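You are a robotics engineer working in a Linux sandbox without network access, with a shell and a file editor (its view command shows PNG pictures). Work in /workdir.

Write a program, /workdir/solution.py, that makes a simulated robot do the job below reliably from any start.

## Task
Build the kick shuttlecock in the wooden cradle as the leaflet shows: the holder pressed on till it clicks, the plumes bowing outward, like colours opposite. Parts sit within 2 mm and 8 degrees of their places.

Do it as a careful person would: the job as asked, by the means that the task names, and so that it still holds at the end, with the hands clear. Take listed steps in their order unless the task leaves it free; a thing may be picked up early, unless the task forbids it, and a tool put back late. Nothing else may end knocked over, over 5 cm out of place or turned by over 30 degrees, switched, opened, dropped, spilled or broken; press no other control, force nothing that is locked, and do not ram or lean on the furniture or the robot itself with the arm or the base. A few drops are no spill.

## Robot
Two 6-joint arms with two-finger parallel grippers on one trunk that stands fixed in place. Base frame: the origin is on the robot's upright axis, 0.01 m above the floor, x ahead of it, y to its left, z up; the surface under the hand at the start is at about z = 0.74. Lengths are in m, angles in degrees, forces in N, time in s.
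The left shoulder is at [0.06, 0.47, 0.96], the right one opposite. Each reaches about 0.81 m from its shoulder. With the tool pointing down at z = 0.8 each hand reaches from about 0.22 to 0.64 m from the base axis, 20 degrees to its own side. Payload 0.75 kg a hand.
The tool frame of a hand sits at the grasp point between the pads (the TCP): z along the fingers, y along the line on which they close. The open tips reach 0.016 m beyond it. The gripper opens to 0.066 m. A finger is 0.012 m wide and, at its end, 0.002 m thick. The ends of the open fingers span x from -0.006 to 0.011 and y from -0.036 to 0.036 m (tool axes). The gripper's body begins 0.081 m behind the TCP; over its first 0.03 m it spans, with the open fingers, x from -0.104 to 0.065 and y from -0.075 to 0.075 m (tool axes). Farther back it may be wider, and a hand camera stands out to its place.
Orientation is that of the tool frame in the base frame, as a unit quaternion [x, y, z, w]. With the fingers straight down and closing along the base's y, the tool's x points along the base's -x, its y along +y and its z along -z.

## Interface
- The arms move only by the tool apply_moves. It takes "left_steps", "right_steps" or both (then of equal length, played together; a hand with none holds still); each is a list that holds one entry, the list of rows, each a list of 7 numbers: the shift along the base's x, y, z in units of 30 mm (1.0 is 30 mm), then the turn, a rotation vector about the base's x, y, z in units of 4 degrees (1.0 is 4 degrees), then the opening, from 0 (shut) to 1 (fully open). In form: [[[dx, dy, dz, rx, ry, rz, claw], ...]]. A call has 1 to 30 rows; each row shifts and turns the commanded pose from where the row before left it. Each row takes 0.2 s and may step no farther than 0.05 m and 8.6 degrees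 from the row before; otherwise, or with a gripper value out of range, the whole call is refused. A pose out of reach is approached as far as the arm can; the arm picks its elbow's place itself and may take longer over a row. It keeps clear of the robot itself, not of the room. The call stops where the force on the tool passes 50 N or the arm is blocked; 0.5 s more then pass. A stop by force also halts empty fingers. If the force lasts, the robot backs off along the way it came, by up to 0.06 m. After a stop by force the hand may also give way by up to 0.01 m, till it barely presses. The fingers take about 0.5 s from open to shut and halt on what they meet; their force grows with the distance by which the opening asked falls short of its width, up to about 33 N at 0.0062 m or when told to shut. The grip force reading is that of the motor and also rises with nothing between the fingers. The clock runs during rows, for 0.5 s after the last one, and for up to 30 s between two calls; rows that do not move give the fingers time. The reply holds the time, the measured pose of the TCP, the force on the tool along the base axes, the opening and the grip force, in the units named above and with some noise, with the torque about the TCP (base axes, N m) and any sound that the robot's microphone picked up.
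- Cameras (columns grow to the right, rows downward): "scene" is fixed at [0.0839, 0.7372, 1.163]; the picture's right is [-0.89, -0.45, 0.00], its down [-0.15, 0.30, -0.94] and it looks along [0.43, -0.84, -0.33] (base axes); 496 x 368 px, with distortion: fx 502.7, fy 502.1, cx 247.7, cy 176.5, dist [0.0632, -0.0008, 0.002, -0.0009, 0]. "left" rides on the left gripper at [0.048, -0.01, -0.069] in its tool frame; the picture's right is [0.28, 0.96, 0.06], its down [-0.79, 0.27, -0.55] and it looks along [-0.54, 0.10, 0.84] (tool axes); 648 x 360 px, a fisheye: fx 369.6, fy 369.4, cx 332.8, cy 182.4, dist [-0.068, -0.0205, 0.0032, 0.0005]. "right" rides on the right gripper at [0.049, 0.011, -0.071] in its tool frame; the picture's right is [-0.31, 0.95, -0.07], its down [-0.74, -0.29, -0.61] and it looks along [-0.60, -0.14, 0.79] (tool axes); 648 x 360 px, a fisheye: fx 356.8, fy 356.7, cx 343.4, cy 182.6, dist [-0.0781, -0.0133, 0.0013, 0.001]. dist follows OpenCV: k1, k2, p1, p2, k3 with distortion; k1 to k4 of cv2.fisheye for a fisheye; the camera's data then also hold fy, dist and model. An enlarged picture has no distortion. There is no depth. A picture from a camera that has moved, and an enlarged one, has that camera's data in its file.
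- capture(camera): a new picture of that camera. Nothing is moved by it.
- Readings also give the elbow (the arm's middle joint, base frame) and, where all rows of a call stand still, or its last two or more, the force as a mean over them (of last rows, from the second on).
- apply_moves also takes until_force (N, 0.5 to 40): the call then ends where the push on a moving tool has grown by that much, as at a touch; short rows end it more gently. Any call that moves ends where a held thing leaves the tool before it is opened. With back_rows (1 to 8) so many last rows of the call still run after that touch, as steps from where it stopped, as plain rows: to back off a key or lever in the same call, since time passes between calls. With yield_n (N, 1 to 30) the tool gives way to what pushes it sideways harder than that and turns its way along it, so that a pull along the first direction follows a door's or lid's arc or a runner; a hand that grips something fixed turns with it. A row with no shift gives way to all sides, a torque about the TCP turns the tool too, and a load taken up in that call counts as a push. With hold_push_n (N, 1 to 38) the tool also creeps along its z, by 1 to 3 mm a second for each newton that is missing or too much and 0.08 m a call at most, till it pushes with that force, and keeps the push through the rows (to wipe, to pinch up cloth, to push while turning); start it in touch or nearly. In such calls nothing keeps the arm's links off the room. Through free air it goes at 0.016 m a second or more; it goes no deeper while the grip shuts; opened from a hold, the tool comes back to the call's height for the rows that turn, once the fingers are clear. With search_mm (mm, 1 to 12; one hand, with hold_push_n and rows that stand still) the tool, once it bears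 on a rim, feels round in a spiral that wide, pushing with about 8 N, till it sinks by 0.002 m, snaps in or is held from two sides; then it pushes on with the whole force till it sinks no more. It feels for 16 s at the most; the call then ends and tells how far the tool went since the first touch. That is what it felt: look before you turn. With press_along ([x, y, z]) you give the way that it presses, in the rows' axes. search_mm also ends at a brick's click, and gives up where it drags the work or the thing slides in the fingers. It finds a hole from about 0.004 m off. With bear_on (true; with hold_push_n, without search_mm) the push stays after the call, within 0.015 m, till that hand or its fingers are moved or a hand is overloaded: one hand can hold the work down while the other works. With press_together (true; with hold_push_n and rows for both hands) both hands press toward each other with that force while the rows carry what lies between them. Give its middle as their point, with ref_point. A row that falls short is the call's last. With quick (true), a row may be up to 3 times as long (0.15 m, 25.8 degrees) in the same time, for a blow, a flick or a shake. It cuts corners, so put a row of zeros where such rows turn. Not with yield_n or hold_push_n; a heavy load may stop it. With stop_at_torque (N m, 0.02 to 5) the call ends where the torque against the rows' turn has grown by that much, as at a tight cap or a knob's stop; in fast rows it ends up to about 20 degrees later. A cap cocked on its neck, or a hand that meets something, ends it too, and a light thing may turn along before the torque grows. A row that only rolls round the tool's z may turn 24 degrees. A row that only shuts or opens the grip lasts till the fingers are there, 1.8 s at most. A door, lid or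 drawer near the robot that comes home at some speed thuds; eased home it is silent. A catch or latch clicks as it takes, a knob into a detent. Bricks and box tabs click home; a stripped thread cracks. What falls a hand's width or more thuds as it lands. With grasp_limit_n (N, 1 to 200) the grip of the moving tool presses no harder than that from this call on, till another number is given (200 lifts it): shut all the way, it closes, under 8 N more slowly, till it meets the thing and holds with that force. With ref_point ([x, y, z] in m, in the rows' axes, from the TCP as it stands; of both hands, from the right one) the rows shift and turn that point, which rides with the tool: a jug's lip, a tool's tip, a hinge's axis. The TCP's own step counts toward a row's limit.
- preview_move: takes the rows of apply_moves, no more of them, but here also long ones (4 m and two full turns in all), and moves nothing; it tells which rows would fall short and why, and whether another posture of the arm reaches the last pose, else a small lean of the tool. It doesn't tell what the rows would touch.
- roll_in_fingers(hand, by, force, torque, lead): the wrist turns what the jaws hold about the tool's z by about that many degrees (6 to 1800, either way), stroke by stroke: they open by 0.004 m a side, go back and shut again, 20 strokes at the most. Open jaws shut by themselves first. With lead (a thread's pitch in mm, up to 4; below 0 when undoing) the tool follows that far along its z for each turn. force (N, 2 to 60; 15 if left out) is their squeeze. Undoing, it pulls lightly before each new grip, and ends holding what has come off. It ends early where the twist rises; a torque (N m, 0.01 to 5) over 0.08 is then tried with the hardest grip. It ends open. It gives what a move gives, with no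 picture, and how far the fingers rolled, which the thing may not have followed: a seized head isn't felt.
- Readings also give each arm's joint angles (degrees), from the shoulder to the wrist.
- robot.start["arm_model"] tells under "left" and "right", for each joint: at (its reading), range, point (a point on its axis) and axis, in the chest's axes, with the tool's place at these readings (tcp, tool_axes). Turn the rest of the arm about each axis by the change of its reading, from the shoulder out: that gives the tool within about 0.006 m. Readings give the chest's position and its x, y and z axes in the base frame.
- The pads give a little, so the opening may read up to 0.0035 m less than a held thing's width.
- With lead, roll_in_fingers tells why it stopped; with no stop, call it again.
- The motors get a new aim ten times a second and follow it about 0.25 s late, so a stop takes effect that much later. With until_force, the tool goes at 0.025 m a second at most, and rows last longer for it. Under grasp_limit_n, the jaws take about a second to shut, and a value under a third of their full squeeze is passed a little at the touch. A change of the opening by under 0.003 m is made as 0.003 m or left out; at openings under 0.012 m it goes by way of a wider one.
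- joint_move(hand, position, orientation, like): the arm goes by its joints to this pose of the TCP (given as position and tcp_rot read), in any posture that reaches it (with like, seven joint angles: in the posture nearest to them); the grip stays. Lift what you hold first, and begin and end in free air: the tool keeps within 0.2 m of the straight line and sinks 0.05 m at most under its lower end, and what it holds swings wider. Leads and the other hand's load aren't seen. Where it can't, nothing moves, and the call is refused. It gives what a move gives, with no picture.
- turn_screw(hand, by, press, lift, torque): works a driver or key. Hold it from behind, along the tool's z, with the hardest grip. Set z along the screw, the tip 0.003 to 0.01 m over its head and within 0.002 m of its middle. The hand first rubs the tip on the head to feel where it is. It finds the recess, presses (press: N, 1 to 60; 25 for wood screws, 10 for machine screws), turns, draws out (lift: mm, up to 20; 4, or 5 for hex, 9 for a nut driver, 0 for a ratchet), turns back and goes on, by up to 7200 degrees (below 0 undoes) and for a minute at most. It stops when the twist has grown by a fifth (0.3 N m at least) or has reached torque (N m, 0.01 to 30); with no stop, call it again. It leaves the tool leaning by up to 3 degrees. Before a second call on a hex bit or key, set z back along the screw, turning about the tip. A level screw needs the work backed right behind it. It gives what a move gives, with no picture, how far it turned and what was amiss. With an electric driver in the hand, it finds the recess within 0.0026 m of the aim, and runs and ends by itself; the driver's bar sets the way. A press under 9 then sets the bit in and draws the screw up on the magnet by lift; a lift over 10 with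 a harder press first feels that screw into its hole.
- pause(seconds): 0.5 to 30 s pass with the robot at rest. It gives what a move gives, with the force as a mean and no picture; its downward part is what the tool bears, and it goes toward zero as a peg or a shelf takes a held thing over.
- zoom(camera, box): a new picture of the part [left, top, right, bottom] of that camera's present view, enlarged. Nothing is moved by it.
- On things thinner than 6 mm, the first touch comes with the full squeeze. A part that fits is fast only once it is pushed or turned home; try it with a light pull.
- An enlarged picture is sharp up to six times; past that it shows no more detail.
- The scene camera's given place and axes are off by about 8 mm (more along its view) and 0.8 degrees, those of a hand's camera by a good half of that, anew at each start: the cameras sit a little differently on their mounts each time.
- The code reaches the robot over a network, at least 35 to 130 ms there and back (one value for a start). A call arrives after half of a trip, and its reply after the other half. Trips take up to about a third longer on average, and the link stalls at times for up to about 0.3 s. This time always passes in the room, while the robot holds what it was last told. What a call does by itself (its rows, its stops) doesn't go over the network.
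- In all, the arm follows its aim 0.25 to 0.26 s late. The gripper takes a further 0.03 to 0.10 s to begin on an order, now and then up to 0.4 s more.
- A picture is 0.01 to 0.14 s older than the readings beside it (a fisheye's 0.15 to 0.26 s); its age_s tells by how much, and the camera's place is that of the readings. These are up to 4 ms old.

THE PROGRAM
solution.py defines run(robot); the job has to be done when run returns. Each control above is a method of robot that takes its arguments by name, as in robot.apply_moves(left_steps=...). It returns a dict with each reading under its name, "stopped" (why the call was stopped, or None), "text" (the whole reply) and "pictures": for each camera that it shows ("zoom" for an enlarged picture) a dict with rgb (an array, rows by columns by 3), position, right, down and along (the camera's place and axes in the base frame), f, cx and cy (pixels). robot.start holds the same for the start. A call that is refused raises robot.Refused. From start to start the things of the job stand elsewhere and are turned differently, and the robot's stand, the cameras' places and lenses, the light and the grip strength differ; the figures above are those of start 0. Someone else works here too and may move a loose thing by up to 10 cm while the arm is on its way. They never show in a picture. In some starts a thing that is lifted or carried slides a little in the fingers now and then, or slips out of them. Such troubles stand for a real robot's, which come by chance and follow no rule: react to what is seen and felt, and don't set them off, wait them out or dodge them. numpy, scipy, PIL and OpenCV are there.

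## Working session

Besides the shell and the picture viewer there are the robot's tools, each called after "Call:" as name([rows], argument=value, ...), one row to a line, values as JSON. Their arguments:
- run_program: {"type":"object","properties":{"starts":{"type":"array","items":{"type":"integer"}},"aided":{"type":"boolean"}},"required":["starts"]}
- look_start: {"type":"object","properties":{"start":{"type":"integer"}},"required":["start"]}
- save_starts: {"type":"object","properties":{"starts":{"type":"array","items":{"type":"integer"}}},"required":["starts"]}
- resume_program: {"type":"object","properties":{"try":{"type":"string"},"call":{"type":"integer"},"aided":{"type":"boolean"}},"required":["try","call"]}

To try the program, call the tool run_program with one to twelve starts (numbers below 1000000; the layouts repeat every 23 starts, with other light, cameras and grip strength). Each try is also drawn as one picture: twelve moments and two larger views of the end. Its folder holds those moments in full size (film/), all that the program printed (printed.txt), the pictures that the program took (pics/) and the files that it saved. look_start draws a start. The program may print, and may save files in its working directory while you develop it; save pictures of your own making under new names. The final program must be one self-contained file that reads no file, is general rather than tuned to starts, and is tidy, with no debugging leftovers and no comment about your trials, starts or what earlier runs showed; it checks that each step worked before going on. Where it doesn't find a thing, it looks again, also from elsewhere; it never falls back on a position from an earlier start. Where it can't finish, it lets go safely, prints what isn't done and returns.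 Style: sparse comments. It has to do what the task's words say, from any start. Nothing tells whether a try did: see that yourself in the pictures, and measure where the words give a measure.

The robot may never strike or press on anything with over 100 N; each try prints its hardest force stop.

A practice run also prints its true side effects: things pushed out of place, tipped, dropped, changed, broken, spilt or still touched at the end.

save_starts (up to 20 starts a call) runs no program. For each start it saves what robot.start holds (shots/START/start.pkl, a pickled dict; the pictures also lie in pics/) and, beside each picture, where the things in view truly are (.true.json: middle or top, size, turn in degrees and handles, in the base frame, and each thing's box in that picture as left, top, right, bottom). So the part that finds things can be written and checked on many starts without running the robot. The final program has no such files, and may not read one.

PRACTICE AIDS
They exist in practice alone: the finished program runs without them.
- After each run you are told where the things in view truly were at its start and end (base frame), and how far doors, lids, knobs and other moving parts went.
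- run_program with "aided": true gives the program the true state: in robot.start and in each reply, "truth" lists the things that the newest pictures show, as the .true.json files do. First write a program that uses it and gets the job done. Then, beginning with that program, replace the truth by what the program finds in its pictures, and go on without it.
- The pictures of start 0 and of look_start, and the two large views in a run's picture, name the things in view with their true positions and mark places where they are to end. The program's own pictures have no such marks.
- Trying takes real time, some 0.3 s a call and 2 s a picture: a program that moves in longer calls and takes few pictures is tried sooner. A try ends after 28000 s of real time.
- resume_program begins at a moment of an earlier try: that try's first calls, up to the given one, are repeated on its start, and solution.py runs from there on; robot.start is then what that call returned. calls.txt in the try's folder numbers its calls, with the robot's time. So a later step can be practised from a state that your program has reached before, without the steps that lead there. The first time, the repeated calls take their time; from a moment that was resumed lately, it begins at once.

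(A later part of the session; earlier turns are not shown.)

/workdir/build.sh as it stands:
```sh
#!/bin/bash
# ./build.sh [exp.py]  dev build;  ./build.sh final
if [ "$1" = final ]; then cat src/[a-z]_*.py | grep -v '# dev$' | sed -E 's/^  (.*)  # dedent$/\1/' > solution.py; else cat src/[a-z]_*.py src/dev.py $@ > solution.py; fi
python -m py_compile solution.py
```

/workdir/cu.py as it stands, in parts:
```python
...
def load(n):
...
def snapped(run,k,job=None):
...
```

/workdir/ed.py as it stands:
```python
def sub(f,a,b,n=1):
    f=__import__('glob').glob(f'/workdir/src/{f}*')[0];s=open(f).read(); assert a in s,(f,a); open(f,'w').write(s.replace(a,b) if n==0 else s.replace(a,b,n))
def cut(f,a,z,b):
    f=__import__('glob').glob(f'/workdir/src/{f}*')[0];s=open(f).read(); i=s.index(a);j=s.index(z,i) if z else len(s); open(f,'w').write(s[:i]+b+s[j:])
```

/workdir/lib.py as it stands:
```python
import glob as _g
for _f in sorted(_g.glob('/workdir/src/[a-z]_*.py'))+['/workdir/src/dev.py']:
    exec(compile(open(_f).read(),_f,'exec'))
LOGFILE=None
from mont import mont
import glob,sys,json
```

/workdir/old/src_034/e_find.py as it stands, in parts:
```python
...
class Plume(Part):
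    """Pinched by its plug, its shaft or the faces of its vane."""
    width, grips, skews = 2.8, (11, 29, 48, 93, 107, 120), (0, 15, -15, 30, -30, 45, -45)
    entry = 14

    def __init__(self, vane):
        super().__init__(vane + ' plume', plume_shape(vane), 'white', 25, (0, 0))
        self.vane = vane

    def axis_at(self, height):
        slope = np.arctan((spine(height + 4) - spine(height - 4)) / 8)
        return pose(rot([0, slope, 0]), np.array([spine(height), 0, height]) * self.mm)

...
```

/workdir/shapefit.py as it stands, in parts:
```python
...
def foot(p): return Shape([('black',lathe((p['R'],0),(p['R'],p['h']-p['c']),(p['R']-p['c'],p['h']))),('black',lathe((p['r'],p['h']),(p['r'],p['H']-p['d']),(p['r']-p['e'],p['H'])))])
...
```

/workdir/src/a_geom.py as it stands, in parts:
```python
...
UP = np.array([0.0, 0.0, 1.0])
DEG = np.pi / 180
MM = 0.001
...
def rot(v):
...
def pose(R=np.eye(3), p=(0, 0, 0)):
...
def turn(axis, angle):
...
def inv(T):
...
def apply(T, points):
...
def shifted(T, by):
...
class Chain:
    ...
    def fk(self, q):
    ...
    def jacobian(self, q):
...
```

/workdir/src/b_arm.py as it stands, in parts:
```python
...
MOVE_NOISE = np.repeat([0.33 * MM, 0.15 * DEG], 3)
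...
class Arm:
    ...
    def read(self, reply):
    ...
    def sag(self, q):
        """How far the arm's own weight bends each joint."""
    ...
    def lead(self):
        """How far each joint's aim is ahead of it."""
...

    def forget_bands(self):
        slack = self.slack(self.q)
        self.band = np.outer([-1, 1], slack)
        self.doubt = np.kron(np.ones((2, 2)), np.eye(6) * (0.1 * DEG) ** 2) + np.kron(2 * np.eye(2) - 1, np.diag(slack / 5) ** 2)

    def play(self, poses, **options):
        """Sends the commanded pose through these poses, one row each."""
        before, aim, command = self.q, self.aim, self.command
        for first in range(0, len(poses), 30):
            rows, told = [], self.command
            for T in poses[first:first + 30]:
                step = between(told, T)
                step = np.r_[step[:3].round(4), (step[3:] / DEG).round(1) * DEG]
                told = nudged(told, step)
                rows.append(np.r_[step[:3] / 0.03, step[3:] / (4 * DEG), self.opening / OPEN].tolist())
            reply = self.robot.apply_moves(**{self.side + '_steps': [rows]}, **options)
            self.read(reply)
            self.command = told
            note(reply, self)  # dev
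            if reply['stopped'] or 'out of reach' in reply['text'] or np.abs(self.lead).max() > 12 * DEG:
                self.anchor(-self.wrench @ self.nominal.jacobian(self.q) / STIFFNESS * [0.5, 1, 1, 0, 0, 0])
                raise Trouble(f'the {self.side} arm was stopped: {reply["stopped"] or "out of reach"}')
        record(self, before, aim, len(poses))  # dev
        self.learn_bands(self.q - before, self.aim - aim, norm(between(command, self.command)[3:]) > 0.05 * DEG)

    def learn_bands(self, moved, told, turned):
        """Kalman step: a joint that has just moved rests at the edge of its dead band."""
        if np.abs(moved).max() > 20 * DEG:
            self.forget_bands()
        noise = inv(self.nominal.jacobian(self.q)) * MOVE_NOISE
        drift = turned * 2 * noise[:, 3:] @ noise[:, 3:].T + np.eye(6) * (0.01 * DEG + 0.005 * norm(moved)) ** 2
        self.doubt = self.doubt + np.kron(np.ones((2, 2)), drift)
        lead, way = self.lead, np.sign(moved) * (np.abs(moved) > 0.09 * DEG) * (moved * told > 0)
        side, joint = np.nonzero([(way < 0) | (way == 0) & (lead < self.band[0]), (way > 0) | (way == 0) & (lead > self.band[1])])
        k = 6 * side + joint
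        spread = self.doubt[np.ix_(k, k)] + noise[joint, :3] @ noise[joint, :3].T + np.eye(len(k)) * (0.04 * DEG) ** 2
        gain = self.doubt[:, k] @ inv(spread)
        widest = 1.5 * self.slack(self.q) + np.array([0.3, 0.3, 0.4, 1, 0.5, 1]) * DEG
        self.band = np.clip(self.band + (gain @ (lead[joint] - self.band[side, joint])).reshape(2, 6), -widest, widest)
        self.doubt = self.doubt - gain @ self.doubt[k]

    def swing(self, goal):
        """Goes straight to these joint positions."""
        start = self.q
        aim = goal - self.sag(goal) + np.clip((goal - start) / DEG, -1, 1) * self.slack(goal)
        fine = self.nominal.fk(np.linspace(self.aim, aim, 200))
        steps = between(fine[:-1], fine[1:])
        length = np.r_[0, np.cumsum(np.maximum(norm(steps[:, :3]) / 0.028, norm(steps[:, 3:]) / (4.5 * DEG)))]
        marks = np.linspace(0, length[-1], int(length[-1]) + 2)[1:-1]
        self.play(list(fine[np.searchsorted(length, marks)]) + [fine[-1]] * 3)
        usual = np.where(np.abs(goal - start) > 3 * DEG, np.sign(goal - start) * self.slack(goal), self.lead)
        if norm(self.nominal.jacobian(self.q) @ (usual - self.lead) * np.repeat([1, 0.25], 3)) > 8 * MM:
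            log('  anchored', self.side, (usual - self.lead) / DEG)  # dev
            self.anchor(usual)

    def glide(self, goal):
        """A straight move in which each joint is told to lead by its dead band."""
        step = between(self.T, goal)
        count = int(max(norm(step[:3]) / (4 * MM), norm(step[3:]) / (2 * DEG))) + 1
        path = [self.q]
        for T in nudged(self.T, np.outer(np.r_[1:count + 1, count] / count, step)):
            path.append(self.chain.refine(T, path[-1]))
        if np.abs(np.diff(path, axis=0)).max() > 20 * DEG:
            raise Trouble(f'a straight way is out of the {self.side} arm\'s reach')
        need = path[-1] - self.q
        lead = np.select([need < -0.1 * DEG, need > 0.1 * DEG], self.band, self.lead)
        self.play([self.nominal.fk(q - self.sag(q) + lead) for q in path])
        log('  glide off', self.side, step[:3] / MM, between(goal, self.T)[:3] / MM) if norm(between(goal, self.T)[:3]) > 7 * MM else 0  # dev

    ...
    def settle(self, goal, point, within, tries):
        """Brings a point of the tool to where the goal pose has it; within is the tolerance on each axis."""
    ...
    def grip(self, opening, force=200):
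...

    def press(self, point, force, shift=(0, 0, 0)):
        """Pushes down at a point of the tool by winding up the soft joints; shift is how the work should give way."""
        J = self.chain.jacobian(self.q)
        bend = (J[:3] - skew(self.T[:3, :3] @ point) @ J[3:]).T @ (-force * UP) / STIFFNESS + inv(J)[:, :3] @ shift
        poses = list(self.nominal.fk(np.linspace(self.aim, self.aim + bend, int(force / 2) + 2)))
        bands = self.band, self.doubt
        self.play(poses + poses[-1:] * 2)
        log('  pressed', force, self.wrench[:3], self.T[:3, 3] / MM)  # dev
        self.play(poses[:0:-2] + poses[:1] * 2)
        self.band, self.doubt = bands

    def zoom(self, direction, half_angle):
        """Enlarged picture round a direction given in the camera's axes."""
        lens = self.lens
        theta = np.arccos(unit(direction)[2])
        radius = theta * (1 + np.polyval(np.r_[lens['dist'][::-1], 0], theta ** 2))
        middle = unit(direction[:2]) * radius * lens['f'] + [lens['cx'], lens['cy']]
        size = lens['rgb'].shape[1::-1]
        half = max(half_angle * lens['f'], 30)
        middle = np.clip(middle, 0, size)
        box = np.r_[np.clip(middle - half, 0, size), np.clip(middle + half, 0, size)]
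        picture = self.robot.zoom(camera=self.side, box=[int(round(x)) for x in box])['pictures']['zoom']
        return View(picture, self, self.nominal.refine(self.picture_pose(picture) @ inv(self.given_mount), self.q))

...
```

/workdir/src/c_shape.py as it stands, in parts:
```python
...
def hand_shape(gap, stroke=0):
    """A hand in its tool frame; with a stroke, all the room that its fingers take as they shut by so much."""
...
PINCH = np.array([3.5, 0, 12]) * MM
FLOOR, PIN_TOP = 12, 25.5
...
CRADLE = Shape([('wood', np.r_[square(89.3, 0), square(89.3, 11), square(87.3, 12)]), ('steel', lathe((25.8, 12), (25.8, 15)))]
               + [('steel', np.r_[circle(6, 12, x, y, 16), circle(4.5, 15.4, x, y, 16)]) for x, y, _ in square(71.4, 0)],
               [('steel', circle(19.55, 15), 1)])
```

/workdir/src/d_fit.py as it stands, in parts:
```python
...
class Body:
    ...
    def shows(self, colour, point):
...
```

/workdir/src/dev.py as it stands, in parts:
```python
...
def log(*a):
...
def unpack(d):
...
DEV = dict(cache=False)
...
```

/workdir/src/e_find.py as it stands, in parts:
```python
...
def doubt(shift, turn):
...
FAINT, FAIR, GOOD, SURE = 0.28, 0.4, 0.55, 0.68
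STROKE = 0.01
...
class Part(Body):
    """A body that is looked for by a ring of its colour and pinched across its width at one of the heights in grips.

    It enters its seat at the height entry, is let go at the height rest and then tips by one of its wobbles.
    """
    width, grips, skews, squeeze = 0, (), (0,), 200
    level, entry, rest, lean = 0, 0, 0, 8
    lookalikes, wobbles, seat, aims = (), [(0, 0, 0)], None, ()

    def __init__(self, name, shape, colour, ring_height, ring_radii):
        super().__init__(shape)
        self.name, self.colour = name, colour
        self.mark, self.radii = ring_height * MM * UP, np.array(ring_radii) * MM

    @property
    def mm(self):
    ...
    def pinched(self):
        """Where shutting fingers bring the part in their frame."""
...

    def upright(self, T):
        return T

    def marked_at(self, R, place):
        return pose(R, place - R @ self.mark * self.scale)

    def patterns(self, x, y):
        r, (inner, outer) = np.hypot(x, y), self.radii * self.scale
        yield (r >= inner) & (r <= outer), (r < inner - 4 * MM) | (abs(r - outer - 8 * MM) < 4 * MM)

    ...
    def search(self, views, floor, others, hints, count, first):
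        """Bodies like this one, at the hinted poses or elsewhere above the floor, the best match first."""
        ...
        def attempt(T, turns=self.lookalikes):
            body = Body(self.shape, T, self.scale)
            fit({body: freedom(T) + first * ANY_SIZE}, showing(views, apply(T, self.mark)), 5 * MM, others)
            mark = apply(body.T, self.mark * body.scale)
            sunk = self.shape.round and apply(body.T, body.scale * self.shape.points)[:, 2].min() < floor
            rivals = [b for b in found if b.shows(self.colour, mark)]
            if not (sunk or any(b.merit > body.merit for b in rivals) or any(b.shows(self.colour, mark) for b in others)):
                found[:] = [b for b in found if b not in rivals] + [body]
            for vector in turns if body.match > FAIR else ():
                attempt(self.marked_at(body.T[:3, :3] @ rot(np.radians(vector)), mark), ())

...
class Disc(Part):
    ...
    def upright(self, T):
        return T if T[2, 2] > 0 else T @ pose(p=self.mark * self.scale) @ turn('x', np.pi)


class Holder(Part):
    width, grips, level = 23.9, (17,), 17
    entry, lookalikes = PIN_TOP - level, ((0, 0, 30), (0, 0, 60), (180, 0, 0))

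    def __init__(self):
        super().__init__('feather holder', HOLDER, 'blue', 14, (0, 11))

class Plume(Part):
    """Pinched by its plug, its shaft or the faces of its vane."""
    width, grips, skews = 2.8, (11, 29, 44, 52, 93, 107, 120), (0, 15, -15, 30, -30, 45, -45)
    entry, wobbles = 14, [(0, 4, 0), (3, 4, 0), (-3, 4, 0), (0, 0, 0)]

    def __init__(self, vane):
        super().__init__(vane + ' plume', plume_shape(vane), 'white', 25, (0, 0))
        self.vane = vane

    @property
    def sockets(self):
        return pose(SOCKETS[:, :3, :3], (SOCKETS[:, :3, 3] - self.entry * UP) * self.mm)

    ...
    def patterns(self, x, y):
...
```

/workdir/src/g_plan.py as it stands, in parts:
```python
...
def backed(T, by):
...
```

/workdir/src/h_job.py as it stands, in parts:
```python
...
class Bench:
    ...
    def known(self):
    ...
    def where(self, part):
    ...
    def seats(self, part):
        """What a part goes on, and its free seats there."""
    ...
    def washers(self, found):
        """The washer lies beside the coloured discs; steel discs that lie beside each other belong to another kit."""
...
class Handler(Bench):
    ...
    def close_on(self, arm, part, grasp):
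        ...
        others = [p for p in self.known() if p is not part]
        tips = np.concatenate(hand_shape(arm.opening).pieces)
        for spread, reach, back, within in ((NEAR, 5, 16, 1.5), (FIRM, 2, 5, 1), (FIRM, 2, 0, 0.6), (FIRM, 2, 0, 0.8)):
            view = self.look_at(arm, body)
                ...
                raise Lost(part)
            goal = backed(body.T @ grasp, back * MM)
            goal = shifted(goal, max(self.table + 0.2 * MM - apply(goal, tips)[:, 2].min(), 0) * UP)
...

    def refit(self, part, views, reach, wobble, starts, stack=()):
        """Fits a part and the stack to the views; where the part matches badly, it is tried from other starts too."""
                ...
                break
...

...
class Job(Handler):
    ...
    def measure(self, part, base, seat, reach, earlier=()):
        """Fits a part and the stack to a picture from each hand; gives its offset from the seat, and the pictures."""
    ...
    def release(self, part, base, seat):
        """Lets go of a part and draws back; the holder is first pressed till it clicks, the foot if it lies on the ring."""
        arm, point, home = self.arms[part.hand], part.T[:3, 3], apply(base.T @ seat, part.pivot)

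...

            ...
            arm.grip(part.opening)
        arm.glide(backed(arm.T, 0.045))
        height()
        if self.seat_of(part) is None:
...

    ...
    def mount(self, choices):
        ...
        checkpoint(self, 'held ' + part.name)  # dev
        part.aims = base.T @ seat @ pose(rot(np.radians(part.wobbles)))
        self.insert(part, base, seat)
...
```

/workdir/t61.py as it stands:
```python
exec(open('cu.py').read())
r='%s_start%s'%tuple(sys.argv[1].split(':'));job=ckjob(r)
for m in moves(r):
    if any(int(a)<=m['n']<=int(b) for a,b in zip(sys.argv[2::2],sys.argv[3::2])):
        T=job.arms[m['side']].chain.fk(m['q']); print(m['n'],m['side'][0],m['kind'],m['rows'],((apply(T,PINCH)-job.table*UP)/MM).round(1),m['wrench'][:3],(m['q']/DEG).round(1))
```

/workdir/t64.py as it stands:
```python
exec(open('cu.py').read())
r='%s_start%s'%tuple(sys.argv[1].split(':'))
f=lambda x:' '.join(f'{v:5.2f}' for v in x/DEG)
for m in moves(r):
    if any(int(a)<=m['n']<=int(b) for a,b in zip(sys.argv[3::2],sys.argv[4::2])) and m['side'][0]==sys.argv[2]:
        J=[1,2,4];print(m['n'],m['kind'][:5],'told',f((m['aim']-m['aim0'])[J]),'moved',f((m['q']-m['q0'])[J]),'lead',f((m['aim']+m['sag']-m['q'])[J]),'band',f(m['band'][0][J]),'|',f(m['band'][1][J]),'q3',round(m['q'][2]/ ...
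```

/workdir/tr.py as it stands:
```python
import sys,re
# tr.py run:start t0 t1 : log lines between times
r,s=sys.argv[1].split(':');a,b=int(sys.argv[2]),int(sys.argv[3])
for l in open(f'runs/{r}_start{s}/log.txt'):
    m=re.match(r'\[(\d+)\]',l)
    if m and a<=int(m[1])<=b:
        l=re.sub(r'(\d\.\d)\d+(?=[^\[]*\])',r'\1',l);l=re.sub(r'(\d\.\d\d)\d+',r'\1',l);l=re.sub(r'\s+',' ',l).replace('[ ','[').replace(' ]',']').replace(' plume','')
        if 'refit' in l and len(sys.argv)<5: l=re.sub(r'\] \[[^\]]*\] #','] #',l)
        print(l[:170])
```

```bash
cd /workdir; cat > /tmp/e.py <<'E'
from ed import *
cut('b_',"    def forget_bands(self):","    def play(self",'''    def jitter(self, shifts, turns):
        """The joints' covariance after so many shifts and turns of the commanded pose."""
        noise = inv(self.nominal.jacobian(self.q)) * MOVE_NOISE
        return noise * np.repeat([shifts, turns], 3) @ noise.T

    def forget_bands(self):
        slack, middle = self.slack(self.q), self.jitter(9, 2) + np.eye(6) * (0.1 * DEG) ** 2
        self.band = np.outer([-1, 1], slack)
        self.doubt = np.tile(middle, (2, 2)) + np.kron(2 * np.eye(2) - 1, np.diag(slack / 4) ** 2)

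''')
cut('b_',"        if np.abs(moved).max() > 20 * DEG:","        lead, way = self.lead",'''        if np.abs(moved).max() > 10 * DEG:
            self.forget_bands()
        self.doubt = self.doubt + np.tile(self.jitter(0.4, 2 * turned), (2, 2)) + np.eye(12) * (0.03 * DEG) ** 2
''')
cut('b_',"        spread = self.doubt[np.ix_(k, k)]","    def swing(self",'''        overshoot = np.minimum(0.08 * DEG + 0.03 * abs(moved), 0.5 * DEG)
        gain = self.doubt[:, k] @ inv(self.doubt[np.ix_(k, k)] + (self.jitter(1, 0) + np.diag(overshoot ** 2))[np.ix_(joint, joint)])
        band = self.band + (gain @ (lead[joint] - self.band[side, joint])).reshape(2, 6)
        self.doubt = self.doubt - gain @ self.doubt[k]
        bias = 0.15 * band.mean(0)
        self.command, self.band = self.nominal.fk(self.aim - bias), band - bias

''')
cut('b_',"        usual = np.where(np.abs(goal - start)","    def glide(self","\n")
sub('b_',"""        start = self.q
        aim = goal - self.sag(goal) + np.clip((goal - start) / DEG""","""        aim = goal - self.sag(goal) + np.clip((goal - self.q) / DEG""")
cut('b_',"        poses = list(self.nominal.fk(np.linspace(self.aim, self.aim + bend","    def zoom(self",'''        lead, rows = self.lead, int(force / 4) + 2
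        poses = list(self.nominal.fk(np.linspace(self.aim, self.aim + bend, 2 * rows)))
        self.play(poses + poses[-1:] * 2, free=False)
        log('  pressed', force, self.wrench[:3], self.T[:3, 3] / MM, shift / MM)  # dev
        poses = list(self.nominal.fk(np.linspace(self.aim, self.q - self.sag(self.q) + lead, rows)))
        self.play(poses + poses[-1:], free=False)

''')
sub('b_',"def press(self, point, force, shift=(0, 0, 0)):","def press(self, point, force, shift):")
sub('b_','''    def play(self, poses, **options):
        """Sends the commanded pose through these poses, one row each."""''','''    def play(self, poses, free=True, **options):
        """Sends the commanded pose through these poses, one row each; a free move tells about the dead bands."""''')
sub('b_',"        self.learn_bands(self.q - before,","        if free:\n            self.learn_bands(self.q - before,")
cut('h_',"        arm, point, home = self.arms[part.hand]","        arm.glide(backed(arm.T, 0.045))\n        height()",'''        arm, point, pinch = self.arms[part.hand], part.T[:3, 3], part.pivot

        def height():
            part.T = part.aims[0]
            return self.measure(part, base, seat, 3 * MM)[0][2]

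        def press(force):
            arm.press(point, force, (apply(base.T @ seat, pinch) - apply(arm.T, PINCH)) * [1, 1, 0.6])

        part.T, part.hand = self.where(part), None
        for force in (16, 24, 32, 40) if part is self.holder else ():
            press(force)
            if self.clicked:
                break
        arm.grip(part.opening)
        for force in (22, 28, 32) if part is self.foot else ():
            if height() < 1.2 * MM:
                break
            arm.grip(0)
            press(force)
            arm.grip(part.opening)
''')
# sinking while shutting
sub('h_',"        tips = np.concatenate(hand_shape(arm.opening).pieces)\n        for spread",'''
        def goal(back, gap):
            T = backed(body.T @ grasp, back)
            lowest = apply(T, np.concatenate(hand_shape(gap).pieces))[:, 2].min()
            return shifted(T, max(self.table + 0.2 * MM - lowest, 0) * UP)

        for spread''')
cut('h_',"            goal = backed(body.T @ grasp, back * MM)","    def refit(self",'''            arm.settle(goal(back * MM, arm.opening), PINCH, within * MM, 5)
        # A tilted hand rests on its lower finger, and has to sink as that comes in.
        arm.settle(goal(0, part.opening - STROKE), PINCH, 1.5 * MM, 1)
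        arm.grip(0, part.squeeze)
        part.T, part.hand = inv(arm.T) @ body.T, arm.side
        part.T = part.pinched()

''')
# outcomes of letting go
sub('e_',"is let go at the height rest and then tips by one of its wobbles.","is let go at the height rest and then comes to one of its outcomes.")
sub('e_',"    lookalikes, wobbles, seat, aims = (), [(0, 0, 0)], None, ()","    lookalikes, seat, aims = (), None, ()")
sub('e_',"    def upright(self, T):\n        return T\n\n","    def upright(self, T):\n        return T\n\n    def outcomes(self):\n        return [pose()]\n\n")
sub('e_',"""turn('x', np.pi)

""","""turn('x', np.pi)

    def outcomes(self):
        \"\"\"In its seat, cocked on the pin's tip or slipped off beside it.\"\"\"
        stuck = [pose(rot([0, tilt * DEG, 0]), np.array([out, 0, height - self.level]) * self.mm)
                 for out, height, tilt in ((-1, 21.6, 30), (1, 21.6, 60), (22, 6, 25))]
        return [pose()] + [turn('z', yaw * DEG) @ T for T in stuck for yaw in range(0, 360, 30)]

""")
sub('e_',"    entry, wobbles = 14, [(0, 4, 0), (3, 4, 0), (-3, 4, 0), (0, 0, 0)]\n","    entry = 14\n")
sub('e_',"    def patterns(self, x, y):\n        for angle","    def outcomes(self):\n        return pose(rot(np.radians([(0, 4, 0), (3, 4, 0), (-3, 4, 0), (0, 0, 0)])))\n\n    def patterns(self, x, y):\n        for angle")
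sub('h_',"pose(rot(np.radians(part.wobbles)))","part.outcomes()")
sub('e_',"""            if not (sunk or any(b.merit > body.merit for b in rivals) or any(b.shows(self.colour, mark) for b in others)):""",
"""            taken = any(b.shows(self.colour, mark) for b in others if b.shape is not CRADLE or body.match < SURE)
            if not (sunk or taken or any(b.merit > body.merit for b in rivals)):""")
E
PYTHONPATH=. python /tmp/e.py; ./build.sh; cat > t66.py <<'E'
exec(open('cu.py').read())
LOGFILE=None
snap=lambda *a:''
def desc(job,p):
    if p.T is None: return None
    A=inv(job.foot.T)@p.T;h=np.arctan2(A[1,2],A[0,2]);return round(p.match,2),round(h/DEG),round(np.arccos(A[2,2])/DEG),(apply(turn('z',-h),A[:3,3])/p.mm).round(1).tolist()
for r,k,n in (('037_start0',44,'yellow'),('037_start1',33,'red'),('041_start20',43,'red'),('041_start26',33,'washer')):
    job,V,B=snapped(r,k);p=getattr(job,n)
    for q,T in zip(job.parts,B): q.T=T
    base,s=job.seats(p);p.aims=base.T@s[0]@p.outcomes();p.T=p.aims[0];t=time.time()
    job.refit(p,V,3*MM,1.5*MM,p.aims,[job.cradle,job.foot]);print(r,desc(job,p),round(time.time()-t))
for k in (4,5,7):
    views=[unpack(d) for d in pickle.load(open(f'runs/041_start26/views{k}.pkl','rb'))]
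    p.T=p.aims[0];t=time.time();others=[b for b in job.known() if b is not p]
    found=p.search(views,job.table-.004,others,list(p.aims),1,False);b=job.washers(found)[0];b.mm=p.mm;print(desc(job,b),round(time.time()-t))
E
OMP_NUM_THREADS=1 python t66.py | cut -c1-150
```

```text
  refit yellow disc 0.8581012490110002 245 4 [0.67 0.61] [-0.1 -0.3  0.4  0.2 -0.3  1.6] 
037_start0 (0.86, 108, 28, [0.2, 0.2, 21.6]) 1
  refit red disc 0.8539834990276848 311 3 [0.69 0.77] [-0.5  0.2 -0.3  0.4  0.1  0.1] 
037_start1 (0.85, 83, 22, [-0.6, -0.0, 21.2]) 1
  refit red disc 0.7907546925995964 326 6 [0.75 0.67] [ 0.2 -0.1 -0.8 -0.1 -0.3 -0.9] 
041_start20 (0.79, 158, 37, [-1.4, -0.3, 21.5]) 2
  refit steel washer 0.7649325382479757 327 19 [0.64 0.78] [-0.  -0.2 -0.5  1.  -0.3 -0.6] 
041_start26 (0.76, 155, 66, [1.5, 0.0, 21.9]) 5
steel washer [0.8  0.46 0.41 0.29 0.29 0.29]
(0.8, 155, 67, [1.5, 0.1, 21.8]) 5
steel washer [0.74 0.47 0.42 0.38 0.34 0.32]
(0.74, 155, 67, [1.5, -0.3, 22.0]) 5
steel washer [0.75 0.43 0.4  0.39 0.35 0.31]
(0.75, 155, 67, [1.7, 0.2, 22.4]) 6
```

```bash
cd /workdir; cat > t67.py <<'E'
exec(open('cu.py').read())
for r,k,n,h in (('037_start0',44,'yellow',108),('037_start1',33,'red',83),('041_start20',43,'red',158),('041_start26',33,'washer',155)):
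    job,V,B=snapped(r,k-1);p=getattr(job,n);a=job.arms[p.hand];T=inv(job.foot.T)@a.T
    down=np.array([np.cos(h*DEG),np.sin(h*DEG),0]);W=inv(job.foot.T)@job.where(p)
    print(r,'low side in tool',(down@T[:3,:3]).round(2),'offset in tool',((W[:3,3]*[1,1,0])@T[:3,:3]/MM).round(2),'gap',round(W[2,3]/MM-PIN_TOP*p.scale,1),'pivot',(p.pivot/MM).round(1),'z',T[:3,2].round(2))
E
python t67.py; grep -n -A4 "^def disc_shape" src/c_shape.py
```

```text
037_start0 low side in tool [ 0.86  0.21 -0.47] offset in tool [ 0.19  0.55 -0.11] gap 1.5 pivot [-0.5  1.   1.7] z [ 0.23 -0.41 -0.88]
037_start1 low side in tool [-0.91  0.38  0.16] offset in tool [-0.53  0.49  0.1 ] gap 2.5 pivot [-0.7 -0.6  1.9] z [ 0.08  0.15 -0.98]
041_start20 low side in tool [0.79 0.61 0.03] offset in tool [-0.    0.24  0.  ] gap 1.9 pivot [0.2 0.4 2.2] z [-0.04 -0.01 -1.  ]
041_start26 low side in tool [ 0.99 -0.08 -0.15] offset in tool [-0.07  0.31  0.01] gap 0.9 pivot [ 1.3 -0.2  1.2] z [ 0.12 -0.08 -0.99]
90:def disc_shape(colour, radius, height):
91-    return Shape([(colour, lathe((radius, 0), (radius, height)))],
92-                 [(colour, circle(4, height), 1), (colour, circle(4, 0), -1)], round=True)
93-
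94-
```

```bash
cd /workdir; cat > exp/r26.py <<'E'

_dj = dev_job
def dev_job(robot):
    job = _dj(robot); p = job.washer
    p.aims = p.aims[0] @ p.outcomes(); p.T = None; DEV['known'] = False
    return job
E
./build.sh exp/r26.py; echo /workdir/runs/041_start26/ck366.pkl > resume.txt; OMP_NUM_THREADS=1 python t65.py now; OMP_NUM_THREADS=1 python t36.py 7
```

```text
now
{'swing': [2.11, 1.74, 3.31, 5.99, 41.25], 'glide': [1.82, 1.56, 3.04, 5.94, 15.94], 'creep': [0.9, 0.73, 1.73, 3.51, 5.18]}
{'20': 0.99, '21': 1.17, '22': 1.24, '26': 1.27, '27': 1.21, '33': 1.17, '34': 1.17, '36': 1.15, '40': 1.04, '41': 1.32}
7 9 54s [0.5, 1.8, 2.1, 1.2, 0.3, 0.9, 6.4, 5.6, 3.7] ho 4 aside 0 paths [-2] 
153 MB
```

Call:
resume_program(try="041_start26", call=366)

```text
start 26: the program crashed; ended at 757 s after 0 calls; force stops 0; side effects: none; picture: runs/042_start26/film.png
truly, at the start (base frame, m): rubber foot middle [0.605, 0.055, 0.771], turned 151.0 degrees; steel washer middle [0.525, 0.198, 0.777], turned 40.0 degrees; red disc middle [0.584, 0.154, 0.778], turned -127.0 degrees; yellow disc middle [0.467, 0.243, 0.778], turned 36.0 degrees; pink plume middle [0.41, -0.059, 0.763], turned 67.0 degrees; green plume middle [0.655, -0.04, 0.763], turned -11.0 degrees; pink plume middle [0.307, 0.043, 0.763], turned 81.0 degrees; green plume middle [0.531, 0.03, 0.771], turned 43.0 degrees; feather holder middle [0.314, -0.025, 0.771], turned -96.0 degrees; feather block middle [0.477, -0.024, 0.769], turned -103.0 degrees; peg board middle [0.531, 0.195, 0.77], turned -127.0 degrees; folded red t-shirt middle [0.502, -0.322, 0.789], turned -102.0 degrees; folded red t-shirt middle [0.505, -0.319, 0.768], turned -105.0 degrees; tension disc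 middle [0.597, 0.294, 0.777], turned 60.0 degrees; tension buffer middle [0.655, 0.26, 0.772], turned 60.0 degrees; tension disc middle [0.627, 0.347, 0.777], turned 60.0 degrees
truly, at the end (base frame, m): rubber foot middle [0.493, 0.091, 0.784], turned 79.0 degrees; steel washer middle [0.491, 0.093, 0.794], turned 41.0 degrees; red disc middle [0.584, 0.154, 0.778], turned -127.0 degrees; yellow disc middle [0.467, 0.242, 0.778], turned 36.0 degrees; pink plume middle [0.41, -0.059, 0.763], turned 67.0 degrees; green plume middle [0.659, -0.04, 0.763], turned -8.0 degrees; pink plume middle [0.307, 0.043, 0.763], turned 81.0 degrees; green plume middle [0.346, 0.183, 0.763], turned 119.0 degrees; feather holder middle [0.314, -0.025, 0.771], turned -96.0 degrees; feather block middle [0.477, -0.024, 0.769], turned -103.0 degrees; peg board middle [0.53, 0.195, 0.77], turned -127.0 degrees; folded red t-shirt middle [0.502, -0.322, 0.789], turned -102.0 degrees; folded red t-shirt middle [0.505, -0.319, 0.768], turned -105.0 degrees; tension disc middle [0.627, 0.347, 0.777], turned 60.0 degrees; tension disc middle [0.597, 0.294, 0.777], turned 60.0 degrees
Traceback (most recent call last):
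  File "solution.py", line 1974, in run
    job, failures = Job(robot), Counter()
                    ~~~^^^^^^^
  File "solution.py", line 1407, in __init__
    self.arms = {side: Arm(robot, side) for side in SIDES}
                       ~~~^^^^^^^^^^^^^
  File "solution.py", line 235, in __init__
    self.lens = robot.start['pictures'][side]
                ~~~~~~~~~~~~~~~~~~~~~~~^^^^^^
KeyError: 'left'
```

```bash
cd /workdir; cat > /tmp/e.py <<'E'
from ed import *
sub('h_',"    job, failures = Job(robot), Counter()\n    job = dev_job(robot)  # dev\n","    Job = dev_job  # dev\n    job, failures = Job(robot), Counter()\n")
E
PYTHONPATH=. python /tmp/e.py; ./build.sh exp/r26.py
```

```text
(no output)
```

Call:
resume_program(try="041_start26", call=366)

```text
start 26: the program ran to its end; ended at 3178 s after 1107 calls; force stops 0; side effects: none; picture: runs/043_start26/film.png
truly, at the start (base frame, m): rubber foot middle [0.605, 0.055, 0.771], turned 151.0 degrees; steel washer middle [0.525, 0.198, 0.777], turned 40.0 degrees; red disc middle [0.584, 0.154, 0.778], turned -127.0 degrees; yellow disc middle [0.467, 0.243, 0.778], turned 36.0 degrees; pink plume middle [0.41, -0.059, 0.763], turned 67.0 degrees; green plume middle [0.655, -0.04, 0.763], turned -11.0 degrees; pink plume middle [0.307, 0.043, 0.763], turned 81.0 degrees; green plume middle [0.531, 0.03, 0.771], turned 43.0 degrees; feather holder middle [0.314, -0.025, 0.771], turned -96.0 degrees; feather block middle [0.477, -0.024, 0.769], turned -103.0 degrees; peg board middle [0.531, 0.195, 0.77], turned -127.0 degrees; folded red t-shirt middle [0.502, -0.322, 0.789], turned -102.0 degrees; folded red t-shirt middle [0.505, -0.319, 0.768], turned -105.0 degrees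; tension disc middle [0.597, 0.294, 0.777], turned 60.0 degrees; tension buffer middle [0.655, 0.26, 0.772], turned 60.0 degrees; tension disc middle [0.627, 0.347, 0.777], turned 60.0 degrees
truly, at the end (base frame, m): rubber foot middle [0.493, 0.09, 0.783], turned 78.0 degrees; steel washer middle [0.493, 0.09, 0.781], turned 132.0 degrees; red disc middle [0.493, 0.09, 0.784], turned -115.0 degrees; yellow disc middle [0.493, 0.09, 0.787], turned 33.0 degrees; pink plume middle [0.498, 0.121, 0.863], turned 74.0 degrees; green plume middle [0.675, -0.04, 0.763], turned -7.0 degrees; pink plume middle [0.488, 0.058, 0.863], turned -106.0 degrees; green plume middle [0.523, 0.078, 0.863], turned -16.0 degrees; feather holder middle [0.493, 0.09, 0.801], turned -106.0 degrees; folded red t-shirt middle [0.502, -0.322, 0.789], turned -102.0 degrees; folded red t-shirt middle [0.505, -0.319, 0.768], turned -105.0 degrees; tension disc middle [0.627, 0.347, 0.777], turned 60.0 degrees; tension disc middle [0.597, 0.294, 0.777], turned 60.0 degrees
Trouble: the green plume is not where it was expected
Trouble: the green plume is not where it was expected
Trouble: the pink plume is not to be seen
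Trouble: no hand can take the green plume to its place
Trouble: no hand can take the green plume to its place
Trouble: no hand can take the green plume to its place
Trouble: no hand can take the green plume to its place
Trouble: no hand can take the green plume to its place
Trouble: no hand can take the green plume to its place
Trouble: no hand can take the green plume to its place
Trouble: no hand can take the green plume to its place
Trouble: no hand can take the green plume to its place
Trouble: no hand can take the green plume to its place
Not done: green plume
```

```bash
cd /workdir; python tr.py 043:26 0 5000 | grep -E 'pick|TROUBLE|done|hemmed|pressed|\] pink|\] green' | cut -c1-120 | head -40; python t61.py 043:26 419 444 | cut -c1-70; python row.py 4 043:26:2 043:26:5 043:26:7 043:26:10
```

```text
[73] pink [0.7 0.7] 
[74] green [0.8 0.8] 
[102] hemmed green 14.53 14.53 
[103] pick green left 11.03 0.01 [0. -0. 11.2] [0.5 -0.4 -0.6] [37.2 68.4 42.6 6.6 20.7 -47.4] 
[138] TROUBLE the green is not where it was expected build>set_aside>lift>check_hold 
[205] pink [0.7 0.6] 
[209] green [0.8 0.8] 
[228] hemmed green 18.90 18.90 
[229] pick green left 15.40 0.02 [-0. -0. 11.2] [0.6 -0.4 -0.6] [37.7 69.4 42.2 -1.4 17.3 -26.9] 
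[259] TROUBLE the green is not where it was expected build>set_aside>lift>check_hold 
[337] pink [0.7 0.3 0.2 0.2 0.2 0.1 0.1 0.1 0.0] 
[341] green [0.8 0.7] 
[358] hemmed green 43.5 43.5 
[361] pick steel washer left 1.02 0.03 [0. 0. 1.0] [0.2 -0.2 -0.9] [39.9 42.8 75.5 4.4 44.0 1.8] 
[436] CHECKPOINT 611 done steel washer 
[437] pick red disc left 0.65 0.04 [0. 0. 1.5] [0.3 -0.1 -0.9] [30.9 50.6 64.2 -0.1 44.9 2.6] 
[516] CHECKPOINT 659 done red disc 
[518] pick yellow disc left 0.49 0.04 [0. -0. 1.5] [0.1 -0.1 -0.9] [27.6 31.2 100.1 5.7 38.4 -19.7] 
[581] CHECKPOINT 701 done yellow disc 
[583] pick feather holder left 0.27 0.03 [-0. -0. 17.3] [0.1 -0.1 -0.9] [63.3 46.3 71.9 -2.0 51.7 13.4] 
[745] pressed 16 [3.2 -3. 19.1] [497.0 95. 818.7] [-0.2 1.0 -4.0] 
[772] CHECKPOINT 749 done feather holder 
[773] pick pink right 1.44 0.01 [1.8 0. 44.7] [0.0 0.7 -0.7] [36.8 38.6 103.9 83.2 36.6 -30.5] 
[858] CHECKPOINT 799 done pink 
[859] TROUBLE the pink is not to be seen build>mount 
[928] pink 0.82 452.76 [-0.3 -0.7 0.5 -4.5 0.1 -1.0] 
[933] pink [0.7 0.1 0.1] 
[933] green [0.8 0.8] 
[943] hemmed green 43.5 43.5 
[947] pick pink right 3.19 0.01 [0.2 -0. 29.5] [0.1 0.0 -0.9] [68.5 47.8 69.6 -8.5 61.5 74.6] 
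[1086] CHECKPOINT 929 done pink 
[1090] pick green left 4.77 0.01 [1.8 -0. 44.7] [0.4 0.1 -0.8] [62.8 30.4 112.6 -47.1 40.8 -36.1] 
[1259] CHECKPOINT 1020 done green 
[1260] TROUBLE no hand can take the green to its place build>mount>take 
[1327] green 0.70 283.78 [-0.7 0.6 0.9 4.0 4.3 -1.6] 
[1327] pink 0.65 247.20 [-0.1 0.7 -0.1 4.1 3.4 -1.3] 
[1327] pink 0.78 344.02 [-0.0 -0.5 0.5 -4.1 -3.3 -1.0] 
[1327] green [0.8] 
[1335] TROUBLE no hand can take the green to its place build>mount>take 
[1404] green 0.77 612.04 [-0.7 0.7 0.7 4.1 4.2 -1.8] 
419 l swing 25 [629.9  29.1  51.4] [-9.1  6.   2.5] [ 37.6  58.3  53.9
421 l glide 11 [636.4  30.9  16.4] [-9.3  6.1  2.3] [ 37.   63.4  50.5
423 l glide 5 [643.6  25.5  11. ] [-11.2   8.2   3.2] [ 36.9  66.6  45
424 l creep 2 [643.6  25.6  10.9] [-0.5  0.   1.4] [ 37.   66.6  45.2 
425 l creep 2 [643.3  25.7  11. ] [-5.6  4.9  1.8] [ 37.1  66.6  45.1 
426 l creep 2 [642.1  25.4  11.1] [-4.8  4.1 -0.2] [ 37.1  66.5  44.9 
427 l creep 2 [642.1  25.4  11. ] [ 2.8 -0.5 -0.5] [ 37.2  66.6  44.8 
429 l creep 2 [645.5  21.6  11. ] [-11.1   7.6   4.7] [ 37.2  67.9  42
430 l creep 2 [645.3  21.6  10.9] [-3.7  2.4  1.3] [ 37.2  68.   42.2 
431 l creep 2 [645.   21.8  10.9] [ 4.9 -3.6 -2.1] [ 37.3  67.9  42.1 
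432 l creep 2 [644.7  21.9  11. ] [ 0.5  0.2 -0.5] [ 37.3  67.9  42.1 
433 l creep 2 [644.7  21.9  10.9] [-0.1 -0.2 -0.1] [ 37.3  67.9  42.1 
435 l creep 2 [644.7  21.9  11. ] [ 5.1 -1.8 -1.2] [ 37.3  67.9  42.  
436 l creep 2 [644.2  22.   11. ] [-1.5  2.1 -0.4] [ 37.3  67.9  41.9 
437 l creep 2 [644.5  21.9  11. ] [ 9.3 -7.1 -3.2] [ 37.3  67.9  42.  
438 l creep 2 [644.4  21.9  11. ] [-0.8  1.4  0.6] [ 37.3  67.9  42.  
439 l creep 2 [644.3  21.9  11. ] [ 2.1 -0.4 -1.4] [ 37.3  67.9  42.  
440 l creep 2 [645.6  20.9  11. ] [ 4.2 -3.4  2.9] [ 37.3  67.9  42.6 
441 l grip 3 [645.   19.2  12.5] [ 3.4 -2.4 -0.4] [ 37.3  67.8  42.7  
442 l glide 11 [643.3  20.   45.9] [11.3 -8.3 -4.9] [ 37.4  63.5  44.5
444 l grip 3 [642.1  21.3  44.2] [ 5.7 -4.6 -4. ] [ 37.4  63.3  45.   
```

View /tmp/m.png

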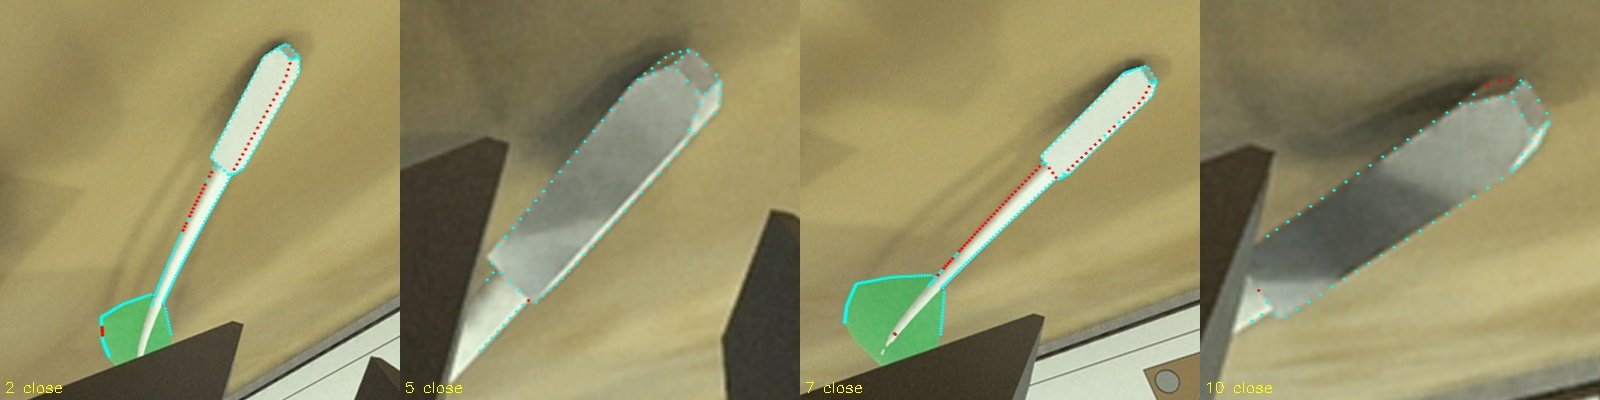

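```bash
cd /workdir && ./build.sh && wc -l src/*.py solution.py && cat build.sh
```

```text
   171 src/a_geom.py
   372 src/b_arm.py
   117 src/c_shape.py
   190 src/d_fit.py
   118 src/dev.py
   270 src/e_find.py
    85 src/f_room.py
   186 src/g_plan.py
   604 src/h_job.py
  2113 solution.py
  4226 total
#!/bin/bash
# ./build.sh [exp.py]  dev build;  ./build.sh final
if [ "$1" = final ]; then cat src/[a-z]_*.py | grep -v '# dev$' | sed -E 's/^  (.*)  # dedent$/\1/' > solution.py; else cat src/[a-z]_*.py src/dev.py $@ > solution.py; fi
python -m py_compile solution.py
```

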